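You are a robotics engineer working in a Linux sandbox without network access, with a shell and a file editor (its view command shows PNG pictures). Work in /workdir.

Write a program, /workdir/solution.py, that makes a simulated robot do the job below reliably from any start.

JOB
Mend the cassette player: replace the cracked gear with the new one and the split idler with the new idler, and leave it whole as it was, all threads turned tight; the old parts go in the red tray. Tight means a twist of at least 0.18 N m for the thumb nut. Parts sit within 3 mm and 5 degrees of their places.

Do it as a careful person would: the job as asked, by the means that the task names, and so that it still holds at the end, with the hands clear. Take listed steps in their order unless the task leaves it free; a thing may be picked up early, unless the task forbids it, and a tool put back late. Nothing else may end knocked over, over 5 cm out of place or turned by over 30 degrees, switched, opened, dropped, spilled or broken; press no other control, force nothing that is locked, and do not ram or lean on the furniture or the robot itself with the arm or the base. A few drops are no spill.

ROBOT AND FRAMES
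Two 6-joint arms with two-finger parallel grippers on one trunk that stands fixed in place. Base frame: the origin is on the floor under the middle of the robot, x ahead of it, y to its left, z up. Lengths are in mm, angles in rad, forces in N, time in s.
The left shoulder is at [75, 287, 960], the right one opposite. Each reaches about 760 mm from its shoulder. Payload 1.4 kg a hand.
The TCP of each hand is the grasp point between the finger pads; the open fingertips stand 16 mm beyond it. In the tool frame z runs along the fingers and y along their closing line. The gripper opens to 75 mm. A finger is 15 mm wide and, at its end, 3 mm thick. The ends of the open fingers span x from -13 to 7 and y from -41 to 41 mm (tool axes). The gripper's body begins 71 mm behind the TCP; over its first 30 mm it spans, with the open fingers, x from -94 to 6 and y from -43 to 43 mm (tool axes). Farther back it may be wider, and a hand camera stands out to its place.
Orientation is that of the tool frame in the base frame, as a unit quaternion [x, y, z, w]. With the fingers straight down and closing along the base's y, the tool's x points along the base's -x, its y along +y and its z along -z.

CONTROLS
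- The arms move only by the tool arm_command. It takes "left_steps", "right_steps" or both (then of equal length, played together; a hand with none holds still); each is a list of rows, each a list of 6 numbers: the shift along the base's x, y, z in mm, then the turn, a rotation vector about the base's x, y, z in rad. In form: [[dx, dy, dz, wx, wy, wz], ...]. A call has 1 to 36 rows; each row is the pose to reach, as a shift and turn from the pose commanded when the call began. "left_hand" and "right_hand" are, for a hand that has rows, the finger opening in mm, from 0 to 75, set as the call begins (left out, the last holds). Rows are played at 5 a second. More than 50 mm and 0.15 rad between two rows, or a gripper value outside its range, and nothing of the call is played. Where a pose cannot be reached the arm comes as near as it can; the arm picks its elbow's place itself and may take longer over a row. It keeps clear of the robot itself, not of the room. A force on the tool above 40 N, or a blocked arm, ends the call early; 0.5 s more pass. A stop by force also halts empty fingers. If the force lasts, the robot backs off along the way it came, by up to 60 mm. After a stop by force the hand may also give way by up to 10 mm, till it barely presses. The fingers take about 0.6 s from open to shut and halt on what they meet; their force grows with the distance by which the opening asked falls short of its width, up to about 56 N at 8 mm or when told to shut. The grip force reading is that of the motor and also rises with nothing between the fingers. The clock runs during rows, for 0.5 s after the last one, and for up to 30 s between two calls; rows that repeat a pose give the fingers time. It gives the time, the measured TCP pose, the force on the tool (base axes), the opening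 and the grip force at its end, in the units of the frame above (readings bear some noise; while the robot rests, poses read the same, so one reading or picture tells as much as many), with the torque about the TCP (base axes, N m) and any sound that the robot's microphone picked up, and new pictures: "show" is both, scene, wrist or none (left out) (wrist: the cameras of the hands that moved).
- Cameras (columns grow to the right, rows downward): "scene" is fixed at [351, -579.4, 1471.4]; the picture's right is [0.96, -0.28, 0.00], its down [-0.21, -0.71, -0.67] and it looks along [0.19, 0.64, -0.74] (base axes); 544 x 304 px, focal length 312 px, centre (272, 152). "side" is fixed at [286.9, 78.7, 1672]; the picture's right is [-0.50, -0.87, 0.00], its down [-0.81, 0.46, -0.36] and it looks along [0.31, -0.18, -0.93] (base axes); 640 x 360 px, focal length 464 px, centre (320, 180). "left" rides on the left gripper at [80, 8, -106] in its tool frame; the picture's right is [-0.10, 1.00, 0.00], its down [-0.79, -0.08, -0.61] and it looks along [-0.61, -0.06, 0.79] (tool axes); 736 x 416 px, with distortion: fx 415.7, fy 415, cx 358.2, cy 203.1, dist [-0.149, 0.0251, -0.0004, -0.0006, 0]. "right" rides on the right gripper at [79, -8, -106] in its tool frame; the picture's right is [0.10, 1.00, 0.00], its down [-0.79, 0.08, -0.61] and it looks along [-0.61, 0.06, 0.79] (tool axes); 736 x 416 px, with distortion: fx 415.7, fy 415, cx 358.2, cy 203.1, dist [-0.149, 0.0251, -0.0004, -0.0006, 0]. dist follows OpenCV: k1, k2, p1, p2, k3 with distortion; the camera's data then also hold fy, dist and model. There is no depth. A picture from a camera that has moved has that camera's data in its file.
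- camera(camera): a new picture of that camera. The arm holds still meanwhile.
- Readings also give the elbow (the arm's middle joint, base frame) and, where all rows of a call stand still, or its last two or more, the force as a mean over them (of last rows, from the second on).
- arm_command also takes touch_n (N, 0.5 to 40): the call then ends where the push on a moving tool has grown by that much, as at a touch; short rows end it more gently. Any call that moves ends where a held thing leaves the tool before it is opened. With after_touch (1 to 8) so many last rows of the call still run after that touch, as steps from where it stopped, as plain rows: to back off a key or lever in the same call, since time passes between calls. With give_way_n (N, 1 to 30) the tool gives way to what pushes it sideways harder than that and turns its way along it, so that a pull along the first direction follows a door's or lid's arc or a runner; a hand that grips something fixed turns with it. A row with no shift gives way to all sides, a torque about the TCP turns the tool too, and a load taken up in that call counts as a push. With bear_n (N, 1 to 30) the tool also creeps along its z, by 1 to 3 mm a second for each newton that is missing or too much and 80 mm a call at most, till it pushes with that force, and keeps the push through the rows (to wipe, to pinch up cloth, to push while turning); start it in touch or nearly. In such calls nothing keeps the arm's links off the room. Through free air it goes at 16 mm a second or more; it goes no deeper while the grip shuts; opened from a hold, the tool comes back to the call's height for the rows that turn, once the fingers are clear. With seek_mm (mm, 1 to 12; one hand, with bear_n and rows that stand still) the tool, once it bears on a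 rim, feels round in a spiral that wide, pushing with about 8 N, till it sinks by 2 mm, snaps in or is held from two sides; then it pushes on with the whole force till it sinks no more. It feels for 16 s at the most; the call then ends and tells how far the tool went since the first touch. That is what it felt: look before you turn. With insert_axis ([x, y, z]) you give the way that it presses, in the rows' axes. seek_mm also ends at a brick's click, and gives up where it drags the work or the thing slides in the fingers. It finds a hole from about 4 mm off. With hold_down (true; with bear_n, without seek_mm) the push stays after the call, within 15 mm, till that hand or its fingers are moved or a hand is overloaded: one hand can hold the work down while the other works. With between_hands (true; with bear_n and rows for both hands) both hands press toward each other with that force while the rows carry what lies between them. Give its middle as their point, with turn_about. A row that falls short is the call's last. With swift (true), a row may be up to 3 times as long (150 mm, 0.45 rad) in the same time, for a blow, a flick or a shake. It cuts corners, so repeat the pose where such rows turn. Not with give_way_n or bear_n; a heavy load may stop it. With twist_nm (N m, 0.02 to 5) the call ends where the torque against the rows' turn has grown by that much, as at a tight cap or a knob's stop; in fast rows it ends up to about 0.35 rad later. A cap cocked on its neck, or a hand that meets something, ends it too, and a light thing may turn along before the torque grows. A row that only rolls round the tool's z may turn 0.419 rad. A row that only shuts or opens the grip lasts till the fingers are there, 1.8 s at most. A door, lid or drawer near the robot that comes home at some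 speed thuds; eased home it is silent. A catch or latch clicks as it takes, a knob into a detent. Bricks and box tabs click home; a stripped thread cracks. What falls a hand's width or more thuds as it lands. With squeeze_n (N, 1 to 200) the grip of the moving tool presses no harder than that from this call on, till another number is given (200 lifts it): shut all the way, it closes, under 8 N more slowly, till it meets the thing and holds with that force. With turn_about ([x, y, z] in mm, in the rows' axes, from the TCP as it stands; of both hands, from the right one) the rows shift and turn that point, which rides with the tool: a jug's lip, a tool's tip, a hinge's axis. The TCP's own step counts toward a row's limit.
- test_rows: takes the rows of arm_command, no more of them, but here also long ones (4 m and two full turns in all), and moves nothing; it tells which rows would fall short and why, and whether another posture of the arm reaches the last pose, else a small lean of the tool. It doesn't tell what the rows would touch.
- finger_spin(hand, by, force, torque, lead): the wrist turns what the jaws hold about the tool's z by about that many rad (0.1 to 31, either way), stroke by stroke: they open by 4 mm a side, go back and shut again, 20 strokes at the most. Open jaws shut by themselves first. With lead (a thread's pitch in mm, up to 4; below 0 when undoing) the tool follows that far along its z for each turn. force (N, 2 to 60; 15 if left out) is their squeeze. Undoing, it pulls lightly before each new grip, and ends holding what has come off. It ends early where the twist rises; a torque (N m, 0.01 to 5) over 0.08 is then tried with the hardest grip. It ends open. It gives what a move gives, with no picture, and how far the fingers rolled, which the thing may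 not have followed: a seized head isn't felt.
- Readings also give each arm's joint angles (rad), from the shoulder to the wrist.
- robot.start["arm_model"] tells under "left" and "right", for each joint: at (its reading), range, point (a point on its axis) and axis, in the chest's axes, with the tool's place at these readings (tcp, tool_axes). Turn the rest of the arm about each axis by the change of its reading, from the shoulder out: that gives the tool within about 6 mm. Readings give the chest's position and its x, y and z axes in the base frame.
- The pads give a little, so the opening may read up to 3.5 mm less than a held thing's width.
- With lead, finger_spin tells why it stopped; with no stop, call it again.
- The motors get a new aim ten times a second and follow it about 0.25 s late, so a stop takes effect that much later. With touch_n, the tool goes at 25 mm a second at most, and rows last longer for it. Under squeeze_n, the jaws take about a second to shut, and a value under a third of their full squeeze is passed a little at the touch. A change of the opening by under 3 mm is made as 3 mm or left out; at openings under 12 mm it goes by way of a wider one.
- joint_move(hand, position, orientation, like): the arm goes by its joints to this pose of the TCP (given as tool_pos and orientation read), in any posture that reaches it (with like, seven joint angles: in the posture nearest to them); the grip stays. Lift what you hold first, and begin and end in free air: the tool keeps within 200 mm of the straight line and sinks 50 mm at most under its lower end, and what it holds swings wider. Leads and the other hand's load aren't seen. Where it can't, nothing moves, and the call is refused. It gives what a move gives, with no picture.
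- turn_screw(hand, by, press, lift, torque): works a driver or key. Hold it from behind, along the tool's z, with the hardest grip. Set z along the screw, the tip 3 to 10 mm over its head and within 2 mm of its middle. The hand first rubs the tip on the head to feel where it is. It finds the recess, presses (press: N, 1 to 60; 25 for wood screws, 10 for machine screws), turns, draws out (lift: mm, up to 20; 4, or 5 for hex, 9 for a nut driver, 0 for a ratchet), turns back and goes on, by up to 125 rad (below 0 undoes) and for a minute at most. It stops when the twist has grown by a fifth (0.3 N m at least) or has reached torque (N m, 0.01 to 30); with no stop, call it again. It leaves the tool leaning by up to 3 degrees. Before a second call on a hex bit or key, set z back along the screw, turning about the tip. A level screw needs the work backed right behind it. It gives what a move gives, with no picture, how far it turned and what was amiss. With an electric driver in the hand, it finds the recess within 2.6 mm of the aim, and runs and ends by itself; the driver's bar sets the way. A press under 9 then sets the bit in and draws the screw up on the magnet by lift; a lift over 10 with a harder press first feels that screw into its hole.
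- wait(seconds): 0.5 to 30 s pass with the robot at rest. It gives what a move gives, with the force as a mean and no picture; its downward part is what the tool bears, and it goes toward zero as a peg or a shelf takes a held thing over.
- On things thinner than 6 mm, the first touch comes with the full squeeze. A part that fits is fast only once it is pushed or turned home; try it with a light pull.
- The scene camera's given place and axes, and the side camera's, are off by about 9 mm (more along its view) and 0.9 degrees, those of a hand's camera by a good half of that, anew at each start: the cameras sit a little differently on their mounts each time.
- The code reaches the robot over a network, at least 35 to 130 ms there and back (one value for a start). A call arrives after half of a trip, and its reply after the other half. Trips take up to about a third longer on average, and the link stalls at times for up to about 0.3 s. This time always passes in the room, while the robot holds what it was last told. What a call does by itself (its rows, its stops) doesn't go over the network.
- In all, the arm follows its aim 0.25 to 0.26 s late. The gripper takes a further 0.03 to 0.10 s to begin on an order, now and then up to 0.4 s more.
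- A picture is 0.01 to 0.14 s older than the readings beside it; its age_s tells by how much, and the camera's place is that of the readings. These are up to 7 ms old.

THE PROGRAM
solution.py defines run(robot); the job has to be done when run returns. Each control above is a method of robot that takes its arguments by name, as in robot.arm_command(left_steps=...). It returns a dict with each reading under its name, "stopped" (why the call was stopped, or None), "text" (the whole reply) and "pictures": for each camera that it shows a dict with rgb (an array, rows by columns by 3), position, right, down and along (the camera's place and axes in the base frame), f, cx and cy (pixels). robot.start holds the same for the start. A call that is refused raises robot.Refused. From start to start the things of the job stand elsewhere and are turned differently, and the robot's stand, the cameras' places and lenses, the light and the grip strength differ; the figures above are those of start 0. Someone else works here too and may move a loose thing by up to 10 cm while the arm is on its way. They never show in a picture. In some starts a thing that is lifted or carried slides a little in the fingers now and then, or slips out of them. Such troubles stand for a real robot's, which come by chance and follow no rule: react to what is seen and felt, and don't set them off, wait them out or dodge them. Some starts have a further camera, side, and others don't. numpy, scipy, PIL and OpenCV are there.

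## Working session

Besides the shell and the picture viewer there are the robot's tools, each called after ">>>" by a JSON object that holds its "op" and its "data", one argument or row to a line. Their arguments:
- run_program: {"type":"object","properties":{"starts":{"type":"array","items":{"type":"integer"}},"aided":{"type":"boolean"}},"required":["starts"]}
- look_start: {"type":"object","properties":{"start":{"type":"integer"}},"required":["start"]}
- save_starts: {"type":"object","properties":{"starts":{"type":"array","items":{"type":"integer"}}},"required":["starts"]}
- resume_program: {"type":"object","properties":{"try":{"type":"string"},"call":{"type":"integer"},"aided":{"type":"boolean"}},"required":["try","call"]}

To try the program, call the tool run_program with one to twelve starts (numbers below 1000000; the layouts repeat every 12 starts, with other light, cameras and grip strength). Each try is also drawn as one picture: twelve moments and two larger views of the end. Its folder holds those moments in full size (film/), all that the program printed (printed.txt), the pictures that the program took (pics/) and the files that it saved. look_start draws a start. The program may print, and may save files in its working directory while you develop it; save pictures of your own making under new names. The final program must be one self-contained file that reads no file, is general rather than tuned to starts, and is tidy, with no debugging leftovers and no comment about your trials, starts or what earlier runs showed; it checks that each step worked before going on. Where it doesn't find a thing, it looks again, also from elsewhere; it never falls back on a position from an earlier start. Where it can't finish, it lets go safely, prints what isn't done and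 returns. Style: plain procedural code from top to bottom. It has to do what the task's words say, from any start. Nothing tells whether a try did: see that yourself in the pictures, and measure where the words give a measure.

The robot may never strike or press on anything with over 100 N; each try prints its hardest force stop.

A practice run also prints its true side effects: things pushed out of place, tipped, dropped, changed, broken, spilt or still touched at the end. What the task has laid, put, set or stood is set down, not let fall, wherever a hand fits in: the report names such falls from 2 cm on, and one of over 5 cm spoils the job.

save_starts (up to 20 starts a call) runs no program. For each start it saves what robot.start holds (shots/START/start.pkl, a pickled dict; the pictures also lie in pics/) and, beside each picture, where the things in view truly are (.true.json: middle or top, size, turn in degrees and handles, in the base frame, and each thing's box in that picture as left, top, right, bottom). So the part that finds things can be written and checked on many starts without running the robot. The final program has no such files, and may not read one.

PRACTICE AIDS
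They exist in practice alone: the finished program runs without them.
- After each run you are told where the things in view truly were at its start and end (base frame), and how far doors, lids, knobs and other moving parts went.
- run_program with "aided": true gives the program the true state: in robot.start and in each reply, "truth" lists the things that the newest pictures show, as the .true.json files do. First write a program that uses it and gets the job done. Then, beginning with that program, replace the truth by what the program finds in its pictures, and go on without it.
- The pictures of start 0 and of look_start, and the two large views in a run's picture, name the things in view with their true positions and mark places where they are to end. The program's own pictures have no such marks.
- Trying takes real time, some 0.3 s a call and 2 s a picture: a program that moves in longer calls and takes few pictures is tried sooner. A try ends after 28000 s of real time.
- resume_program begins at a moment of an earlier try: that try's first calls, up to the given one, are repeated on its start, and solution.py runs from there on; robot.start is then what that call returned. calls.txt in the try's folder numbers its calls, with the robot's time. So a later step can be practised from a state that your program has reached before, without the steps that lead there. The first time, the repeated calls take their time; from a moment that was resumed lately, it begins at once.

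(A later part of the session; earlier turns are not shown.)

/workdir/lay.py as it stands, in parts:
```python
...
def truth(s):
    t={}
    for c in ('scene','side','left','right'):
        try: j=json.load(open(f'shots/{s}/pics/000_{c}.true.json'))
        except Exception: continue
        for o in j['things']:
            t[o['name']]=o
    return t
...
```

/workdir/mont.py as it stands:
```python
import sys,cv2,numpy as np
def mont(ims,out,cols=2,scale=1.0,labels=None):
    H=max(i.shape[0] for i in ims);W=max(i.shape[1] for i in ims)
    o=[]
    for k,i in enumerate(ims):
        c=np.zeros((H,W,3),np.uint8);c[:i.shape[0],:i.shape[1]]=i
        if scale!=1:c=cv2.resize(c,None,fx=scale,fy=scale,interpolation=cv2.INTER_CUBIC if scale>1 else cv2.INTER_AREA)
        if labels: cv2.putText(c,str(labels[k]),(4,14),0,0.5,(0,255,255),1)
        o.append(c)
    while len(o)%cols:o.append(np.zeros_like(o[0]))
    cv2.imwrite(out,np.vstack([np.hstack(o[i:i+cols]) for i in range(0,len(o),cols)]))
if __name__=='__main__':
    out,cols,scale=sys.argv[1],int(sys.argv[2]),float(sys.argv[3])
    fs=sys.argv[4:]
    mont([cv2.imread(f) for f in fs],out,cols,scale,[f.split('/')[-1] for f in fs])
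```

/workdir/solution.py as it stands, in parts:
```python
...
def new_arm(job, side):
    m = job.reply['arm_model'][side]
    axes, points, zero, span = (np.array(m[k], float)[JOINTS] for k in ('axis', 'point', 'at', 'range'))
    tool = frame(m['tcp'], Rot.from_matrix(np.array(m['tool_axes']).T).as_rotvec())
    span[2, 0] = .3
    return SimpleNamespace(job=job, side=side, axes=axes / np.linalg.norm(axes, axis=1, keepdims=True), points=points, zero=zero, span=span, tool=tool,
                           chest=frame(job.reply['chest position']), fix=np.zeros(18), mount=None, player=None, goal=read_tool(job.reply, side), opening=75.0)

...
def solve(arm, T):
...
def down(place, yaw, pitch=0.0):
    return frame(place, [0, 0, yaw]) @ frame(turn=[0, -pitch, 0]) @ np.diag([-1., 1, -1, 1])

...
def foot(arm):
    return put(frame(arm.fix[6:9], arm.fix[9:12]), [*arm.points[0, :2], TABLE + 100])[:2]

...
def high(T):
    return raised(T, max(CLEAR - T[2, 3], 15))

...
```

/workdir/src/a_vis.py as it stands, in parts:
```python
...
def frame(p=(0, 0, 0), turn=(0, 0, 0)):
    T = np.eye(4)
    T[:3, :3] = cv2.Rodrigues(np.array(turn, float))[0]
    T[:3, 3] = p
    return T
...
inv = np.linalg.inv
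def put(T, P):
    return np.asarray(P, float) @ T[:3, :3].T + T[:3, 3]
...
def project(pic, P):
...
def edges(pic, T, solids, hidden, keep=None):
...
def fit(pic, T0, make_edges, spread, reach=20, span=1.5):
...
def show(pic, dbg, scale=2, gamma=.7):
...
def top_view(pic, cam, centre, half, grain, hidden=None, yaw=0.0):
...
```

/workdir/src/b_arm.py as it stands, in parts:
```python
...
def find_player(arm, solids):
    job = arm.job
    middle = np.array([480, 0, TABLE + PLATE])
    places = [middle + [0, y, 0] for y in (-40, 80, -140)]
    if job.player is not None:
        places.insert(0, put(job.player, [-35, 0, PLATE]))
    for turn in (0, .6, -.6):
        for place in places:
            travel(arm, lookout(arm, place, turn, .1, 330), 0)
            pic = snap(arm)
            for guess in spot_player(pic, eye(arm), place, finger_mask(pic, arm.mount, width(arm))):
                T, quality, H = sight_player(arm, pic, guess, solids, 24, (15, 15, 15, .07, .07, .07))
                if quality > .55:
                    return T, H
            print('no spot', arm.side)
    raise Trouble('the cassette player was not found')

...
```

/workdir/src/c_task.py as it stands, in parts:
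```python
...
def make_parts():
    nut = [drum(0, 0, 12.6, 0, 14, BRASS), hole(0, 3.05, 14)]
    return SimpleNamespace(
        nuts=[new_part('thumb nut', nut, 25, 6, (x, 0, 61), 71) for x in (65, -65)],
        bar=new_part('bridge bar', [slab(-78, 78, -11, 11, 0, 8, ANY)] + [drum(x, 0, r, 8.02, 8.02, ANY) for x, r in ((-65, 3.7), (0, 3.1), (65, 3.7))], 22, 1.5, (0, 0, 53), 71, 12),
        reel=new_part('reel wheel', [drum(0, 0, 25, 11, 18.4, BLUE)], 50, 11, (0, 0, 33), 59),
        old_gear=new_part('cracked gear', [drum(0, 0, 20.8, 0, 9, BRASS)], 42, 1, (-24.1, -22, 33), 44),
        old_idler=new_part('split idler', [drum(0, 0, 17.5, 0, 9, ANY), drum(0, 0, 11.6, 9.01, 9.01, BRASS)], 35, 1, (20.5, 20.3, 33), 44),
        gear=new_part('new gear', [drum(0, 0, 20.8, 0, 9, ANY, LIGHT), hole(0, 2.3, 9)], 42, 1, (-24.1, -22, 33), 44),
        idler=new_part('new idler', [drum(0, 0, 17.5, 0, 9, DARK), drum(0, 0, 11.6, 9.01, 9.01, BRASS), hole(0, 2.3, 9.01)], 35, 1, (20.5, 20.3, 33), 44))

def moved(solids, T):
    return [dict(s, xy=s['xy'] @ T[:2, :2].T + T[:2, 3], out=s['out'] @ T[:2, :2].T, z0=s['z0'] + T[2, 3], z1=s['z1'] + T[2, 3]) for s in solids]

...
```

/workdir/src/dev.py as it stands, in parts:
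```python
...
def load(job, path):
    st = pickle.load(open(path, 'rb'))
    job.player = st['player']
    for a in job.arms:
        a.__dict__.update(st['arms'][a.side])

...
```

```bash
cd /workdir && ls runs/016_start8 | tr '\n' ' '; python3 mont.py v/a.png 2 1 runs/016_start8/d0{18,19,20,23}.jpg; ls runs/016_start3 | tr '\n' ' '
```

```text
calls.txt d001.jpg d002.jpg d003.jpg d004.jpg d005.jpg d006.jpg d007.jpg d008.jpg d009.jpg d010.jpg d011.jpg d012.jpg d013.jpg d014.jpg d015.jpg d016.jpg d017.jpg d018.jpg d019.jpg d020.jpg d021.jpg d022.jpg d023.jpg film film.png kept.pkl pics printed.txt solution.py state.pkl calls.txt d001.jpg d002.jpg d003.jpg d004.jpg d005.jpg d006.jpg d007.jpg d008.jpg d009.jpg d010.jpg d011.jpg d012.jpg d013.jpg d014.jpg film film.png pics printed.txt solution.py 
```

View /workdir/v/a.png

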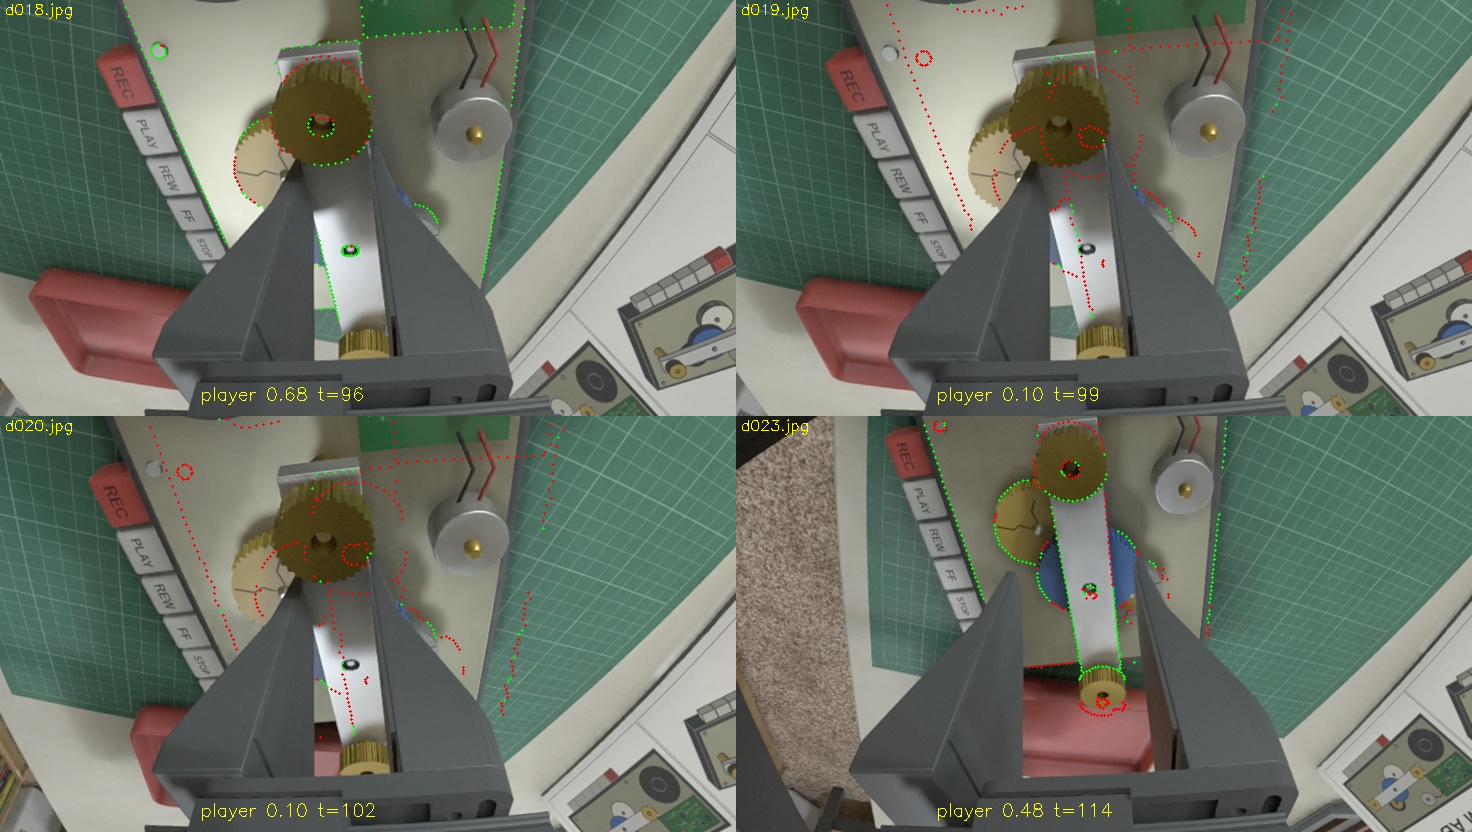

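```bash
cd /workdir && cp runs/014_start3/state.pkl runs/016_start3/ && sed -i 's/mont(ims,.*/mont(ims,"v\/b.png",2 if len(ims)<5 else 4,2 if len(ims)<5 else 1.1,[f.split("\/")[1] for f in sorted(glob.glob("runs\/%s_*\/state.pkl"%sys.argv[1]))])/' t_map.py && python3 t_map.py 016
```

```text
runs/016_start0/state.pkl [array([168.7, 144.2]), array([240., 174.])] [-60.   20.    0.    0.    0.    5.7] [395, 492] 2.2
runs/016_start1/state.pkl [array([165.2, 145.4]), array([243., 177.])] [-90.   0.   0.   0.   0.  -0.] [332, 460] 2.1
runs/016_start10/state.pkl [array([171.2, 148.5]), array([246.5, 175.6])] [0. 0. 0. 0. 0. 0.] [410, 468] 1.0
runs/016_start11/state.pkl [array([168., 141.]), array([241.2, 175.5])] [0. 0. 0. 0. 0. 0.] [410, 454] 0.9
runs/016_start2/state.pkl [array([169.6, 154.4]), array([243.7, 176. ])] [-20. -20.   0.   0.   0.  -0.] [440, 463] 2.1
runs/016_start3/state.pkl [array([166.5, 145.6]), array([244.1, 173.9])] [-60.   0.   0.   0.   0.  -0.] [421, 461] 2.1
runs/016_start4/state.pkl [array([170.4, 149.6]), array([242.7, 174.9])] [0. 0. 0. 0. 0. 0.] [422, 475] 0.9
runs/016_start5/state.pkl [array([170.5, 145.7]), array([243.2, 175.1])] [-20. -10.   0.   0.   0.  -0.] [394, 463] 2.0
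runs/016_start6/state.pkl [array([170.6, 143.5]), array([241.5, 175.6])] [-130.   -60.     0.     0.     0.   -34.2] [428, 506] 2.1
runs/016_start7/state.pkl [array([168. , 145.1]), array([241.1, 176.2])] [-50. -40.   0.   0.   0.  -0.] [424, 511] 1.9
runs/016_start8/state.pkl [array([167. , 146.3]), array([240., 177.])] [-130.  -10.    0.    0.    0.   -0.] [441, 489] 2.1
runs/016_start9/state.pkl [array([171. , 149.9]), array([239.3, 183.1])] [-50.  -40.    0.    0.    0.   17.1] [426, 463] 2.0
```

View /workdir/v/b.png

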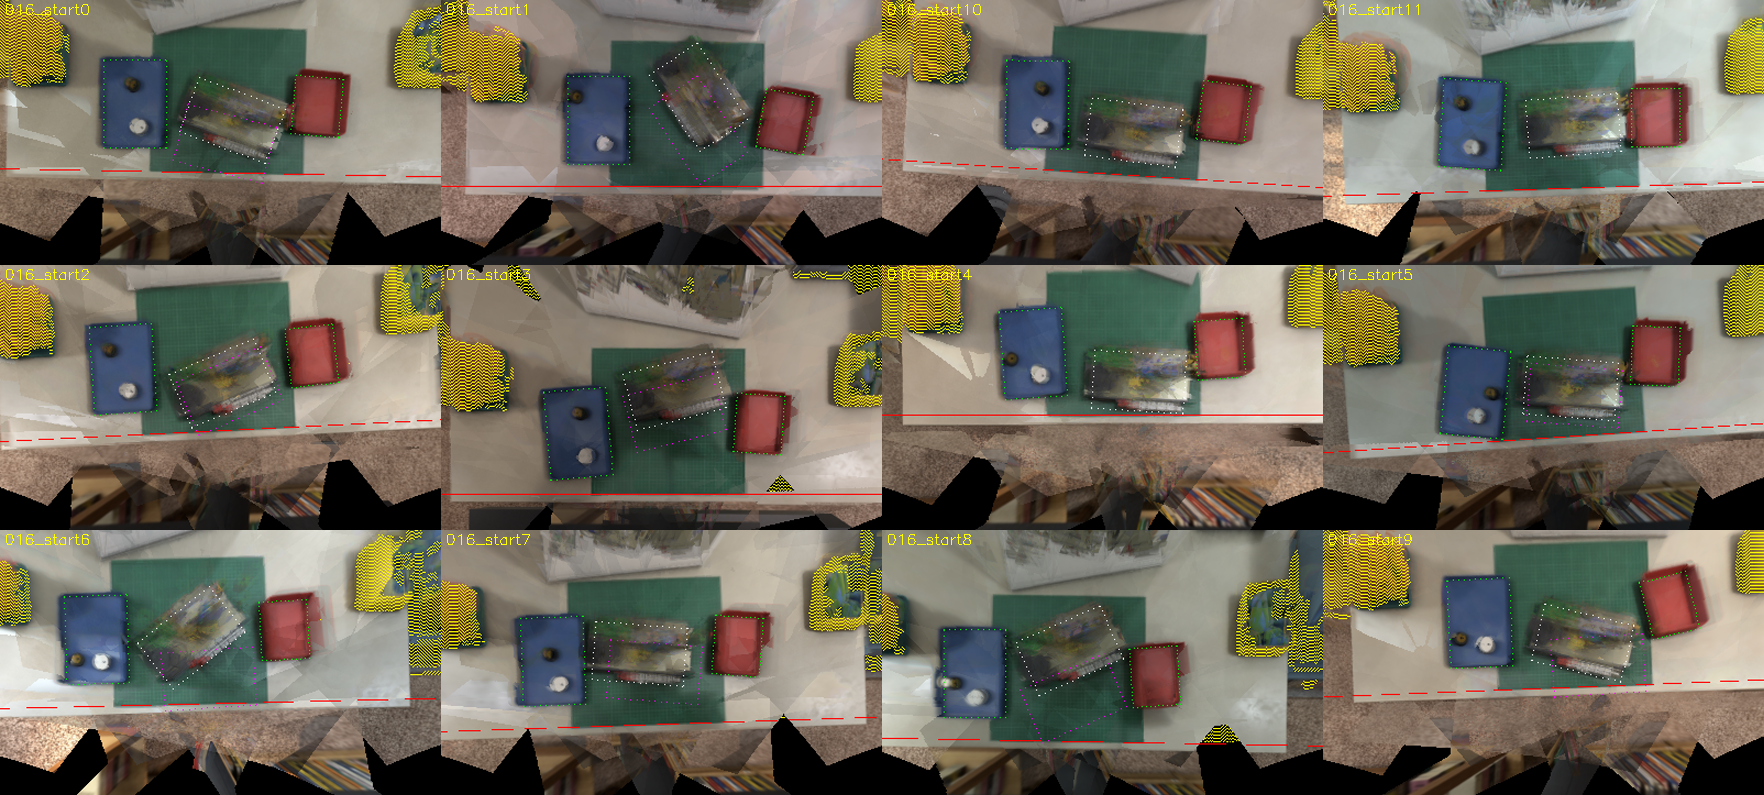

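```bash
cd /workdir && cat > src/e_find.py <<'E'

def edge_field(rgb, seen):
    smooth = cv2.GaussianBlur(np.log(rgb + 25), (0, 0), 1.0)
    slope = np.gradient(smooth, axis=1) + 1j * np.gradient(smooth, axis=0)
    return (slope ** 2).sum(2) / ((np.abs(slope) ** 2).sum(2) + .003) * seen

def candidates(view, part, centre, half, count):
    pic, cam, mask = view
    grain, top = 1.5, part.solids[0]['z1']
    rgb, seen, P = top_view(pic, cam, np.array(centre) + [0, 0, top], (half, half), grain, mask)
    field, found = edge_field(rgb, seen), []
    for yaw in np.arange(0, np.pi, .05) if part.along else [0]:
        rims = moved([s for s in part.solids if np.ptp(s['xy']) > 10], frame(turn=[0, 0, yaw]))
        cell = np.round(np.vstack([s['xy'] for s in rims]) / grain).astype(int)
        normal = np.vstack([s['out'] for s in rims]) @ [1, 1j]
        reach = np.abs(cell).max()
        kernel = np.zeros((2 * reach + 1,) * 2, complex)
        np.add.at(kernel, (cell[:, 1] + reach, cell[:, 0] + reach), normal ** 2 / len(normal))
        score = sum(cv2.filter2D(f(field).astype(np.float32), -1, f(kernel), borderType=cv2.BORDER_CONSTANT) for f in (np.real, np.imag))
        for _ in range(count):
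            _, best, _, at = cv2.minMaxLoc(score)
            found.append((best, frame([*P[at[1], at[0], :2], centre[2]], [0, 0, yaw])))
            cv2.circle(score, at, 8, -1, -1)
    return sorted(found, key=lambda f: -f[0])[:count]
E
./build.sh a_vis.py b_arm.py c_task.py d_map.py e_find.py dev.py x1.py
cat > t_find.py <<'E'
import pickle,sys,glob,time
sys.path.insert(0,'/workdir')
from solution import *
from lay import truth
from mont import mont
Pt=make_parts()
np.set_printoptions(precision=2)
ims=[]
for s in range(12):
    st=pickle.load(open('runs/016_start%d/state.pkl'%s,'rb'))
    t=truth(s)
    a=np.radians(t['cassette player']['yaw'])
    G=st['player']@inv(frame([*t['reel wheel']['centre'][:2],740],[0,0,a]))
    for part,name in ((Pt.gear,'gear'),(Pt.idler,'idler')):
        if name not in t: continue
        p=put(G,[*t[name]['centre'][:2],744])
        out=[]
        for view in st['views'][16:20]:
            pic,cam,mask=view
            uv=project(pic,put(inv(cam),p))
            if not (20<uv[0]<716 and 20<uv[1]<396) or mask[int(uv[1]),int(uv[0])]: out.append('   --   ');continue
            good=(0,0);bad=(0,0)
            for sc,T in candidates(view,part,p+[30,20,0],180,6):
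                U,q,H,dbg=fit(pic,inv(cam)@T,lambda X:edges(pic,X,part.solids,mask),(4,4,2,.003,.003,.05),6)
                U=cam@U
                if np.linalg.norm(U[:2,3]-p[:2])<14:
                    if q>good[1]:
                        good=(sc,q);im=show(pic,[dbg],3);u,v=(uv*3).astype(int);im=cv2.copyMakeBorder(im,110,110,110,110,0)[v:v+220,u:u+220]
                else: bad=(max(bad[0],sc),max(bad[1],q))
            if good[1] and len(out)==1: ims.append(im)
            out.append('%.2f %.2f / %.2f %.2f'%(*good,*bad))
        print(s,name,' | '.join(out))
mont(ims,'v/a.png',8,1)
E
time python3 t_find.py
```

```text
0 gear 0.98 0.71 / 0.86 0.35 | 0.97 0.80 / 0.84 0.48 | 0.98 0.69 / 0.85 0.31 | 0.96 0.80 / 0.33 0.36
0 idler 0.84 0.85 / 0.42 0.25 | 0.85 0.83 / 0.44 0.28 | 0.86 0.84 / 0.42 0.28 |    --   
1 gear 0.98 0.77 / 0.84 0.35 | 0.97 0.81 / 0.81 0.34 |    --    | 0.95 0.80 / 0.34 0.34
1 idler 0.87 0.77 / 0.43 0.25 | 0.86 0.77 / 0.43 0.33 | 0.87 0.76 / 0.31 0.40 |    --   
2 gear 0.98 0.78 / 0.85 0.42 | 0.98 0.78 / 0.33 0.45 | 0.98 0.71 / 0.83 0.36 | 0.75 0.78 / 0.82 0.37
2 idler 0.84 0.84 / 0.43 0.35 |    --    | 0.84 0.85 / 0.42 0.23 | 0.85 0.83 / 0.41 0.21
3 gear 0.98 0.76 / 0.36 0.29 | 0.97 0.78 / 0.87 0.39 | 0.89 0.70 / 0.85 0.39 | 0.95 0.80 / 0.34 0.30
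3 idler    --    | 0.84 0.84 / 0.42 0.33 | 0.86 0.85 / 0.40 0.22 |    --   
4 gear    --    | 0.97 0.81 / 0.81 0.33 | 0.98 0.79 / 0.85 0.29 | 0.94 0.82 / 0.37 0.32
4 idler 0.86 0.77 / 0.39 0.37 | 0.86 0.76 / 0.42 0.31 | 0.85 0.77 / 0.43 0.23 |    --   
5 gear 0.98 0.75 / 0.78 0.37 | 0.98 0.81 / 0.77 0.31 |    --    | 0.97 0.81 / 0.73 0.42
5 idler 0.82 0.78 / 0.43 0.20 | 0.82 0.76 / 0.44 0.21 |    --    | 0.81 0.78 / 0.44 0.29
6 gear 0.98 0.79 / 0.77 0.36 | 0.98 0.81 / 0.75 0.50 | 0.98 0.73 / 0.73 0.44 | 0.97 0.79 / 0.78 0.45
6 idler 0.86 0.76 / 0.43 0.35 | 0.86 0.78 / 0.43 0.22 | 0.83 0.74 / 0.42 0.25 | 0.87 0.78 / 0.44 0.30
7 gear 0.75 0.78 / 0.84 0.36 | 0.98 0.67 / 0.82 0.45 |    --    | 0.98 0.74 / 0.80 0.33
7 idler 0.85 0.83 / 0.38 0.16 | 0.85 0.83 / 0.41 0.19 | 0.88 0.84 / 0.37 0.40 | 0.87 0.82 / 0.42 0.21
8 gear    --    |    --    | 0.98 0.73 / 0.69 0.47 | 0.30 0.82 / 0.45 0.50
8 idler    --    | 0.87 0.75 / 0.34 0.28 | 0.82 0.74 / 0.41 0.40 |    --   
9 gear 0.33 0.80 / 0.81 0.39 | 0.97 0.81 / 0.79 0.32 |    --    | 0.96 0.82 / 0.52 0.42
9 idler 0.86 0.78 / 0.42 0.24 | 0.88 0.79 / 0.43 0.27 | 0.87 0.77 / 0.32 0.29 | 0.65 0.83 / 0.43 0.21
10 gear 0.98 0.76 / 0.34 0.28 | 0.37 0.82 / 0.84 0.28 |    --    | 0.93 0.80 / 0.37 0.39
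10 idler    --    | 0.85 0.80 / 0.43 0.31 | 0.85 0.83 / 0.31 0.19 |    --   
11 gear 0.98 0.74 / 0.86 0.30 | 0.98 0.79 / 0.86 0.29 |    --    | 0.97 0.77 / 0.36 0.39
11 idler 0.86 0.82 / 0.42 0.20 | 0.86 0.80 / 0.43 0.20 | 0.86 0.81 / 0.26 0.17 |    --   
real	0m4.974s
user	0m4.842s
sys	0m0.317s
```

View /workdir/v/a.png

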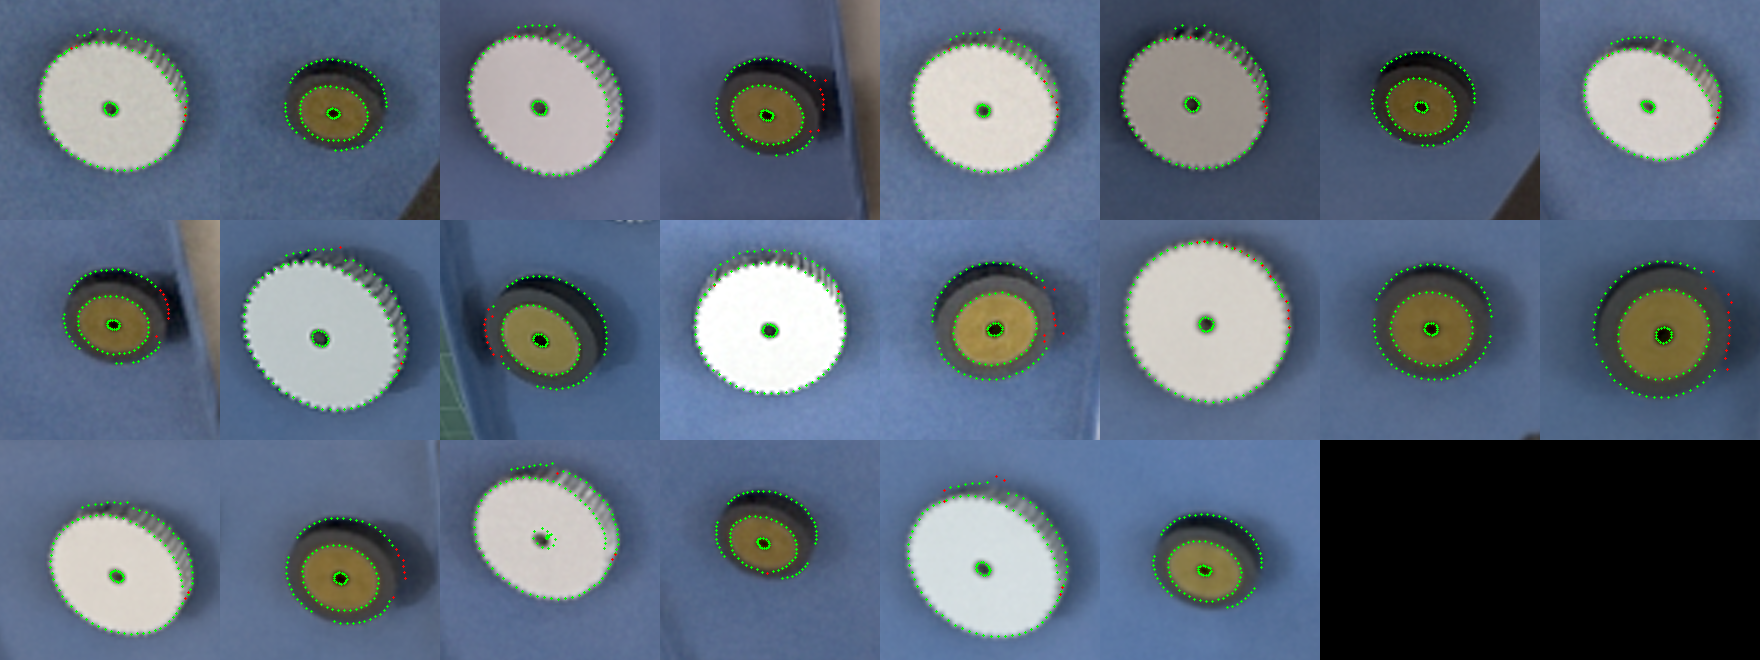

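```bash
cd /workdir && python3 - <<'E'
import pickle,numpy as np
from solution import *
r=pickle.load(open('shots/10/start.pkl','rb'))
job=SimpleNamespace(reply=r)
arm=new_arm(job,'right')
print(arm.points, arm.span, arm.tool[:3,3])
f=foot(arm)
def strain2(T):
    c=0
    for pose in (T,high(T)):
        q,miss=solve(arm,pose)
        c=max(c,miss+30*max(0,.75-q[2])+30*max(0,abs(q[5])-1.8)+30*max(0,abs(q[3])-1.4))
    return c
for z in (16,50):
  for pitch in (0,.1,.2,.3,.4,.5):
    row=[]
    for yaw in (0,.4,.8,1.2,1.6):
        ds=[d for d in range(150,700,10) if strain2(down([f[0]+d,f[1],740+z],yaw,pitch))<.5]
        row.append((min(ds),max(ds)) if ds else None)
    print(z,pitch,row)
E
```

```text
[[  60.  -300.   -40.9]
 [  79.7 -296.6    0. ]
 [ 105.4 -292.2  262.7]
 [ 349.  -250.8  313.2]
 [ 388.3 -244.1  239.4]
 [ 349.4 -250.6  203.9]] [[-2.6  3. ]
 [-1.5  2.1]
 [ 0.3  3.1]
 [-1.5  1.5]
 [ 0.   3.1]
 [-2.1  2.1]] [ 305.9 -249.8   72.8]
16 0 [(150, 450), (150, 460), (150, 460), (150, 480), (150, 500)]
16 0.1 [(150, 480), (150, 480), (150, 480), (150, 490), (150, 500)]
16 0.2 [(150, 500), (150, 500), (150, 500), (150, 500), (150, 490)]
16 0.3 [(150, 520), (150, 520), (150, 520), (150, 500), (150, 490)]
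16 0.4 [(160, 550), (150, 550), (150, 530), (150, 510), (150, 490)]
16 0.5 [(180, 570), (170, 570), (150, 550), (150, 520), (220, 490)]
50 0 [(150, 450), (150, 460), (150, 460), (150, 480), (150, 500)]
50 0.1 [(150, 480), (150, 480), (150, 480), (150, 490), (150, 500)]
50 0.2 [(150, 500), (150, 500), (150, 500), (150, 500), (150, 490)]
50 0.3 [(150, 520), (150, 520), (150, 520), (150, 500), (150, 490)]
50 0.4 [(150, 550), (150, 550), (150, 530), (150, 510), (150, 490)]
50 0.5 [(160, 570), (150, 570), (150, 550), (150, 520), (220, 490)]
```

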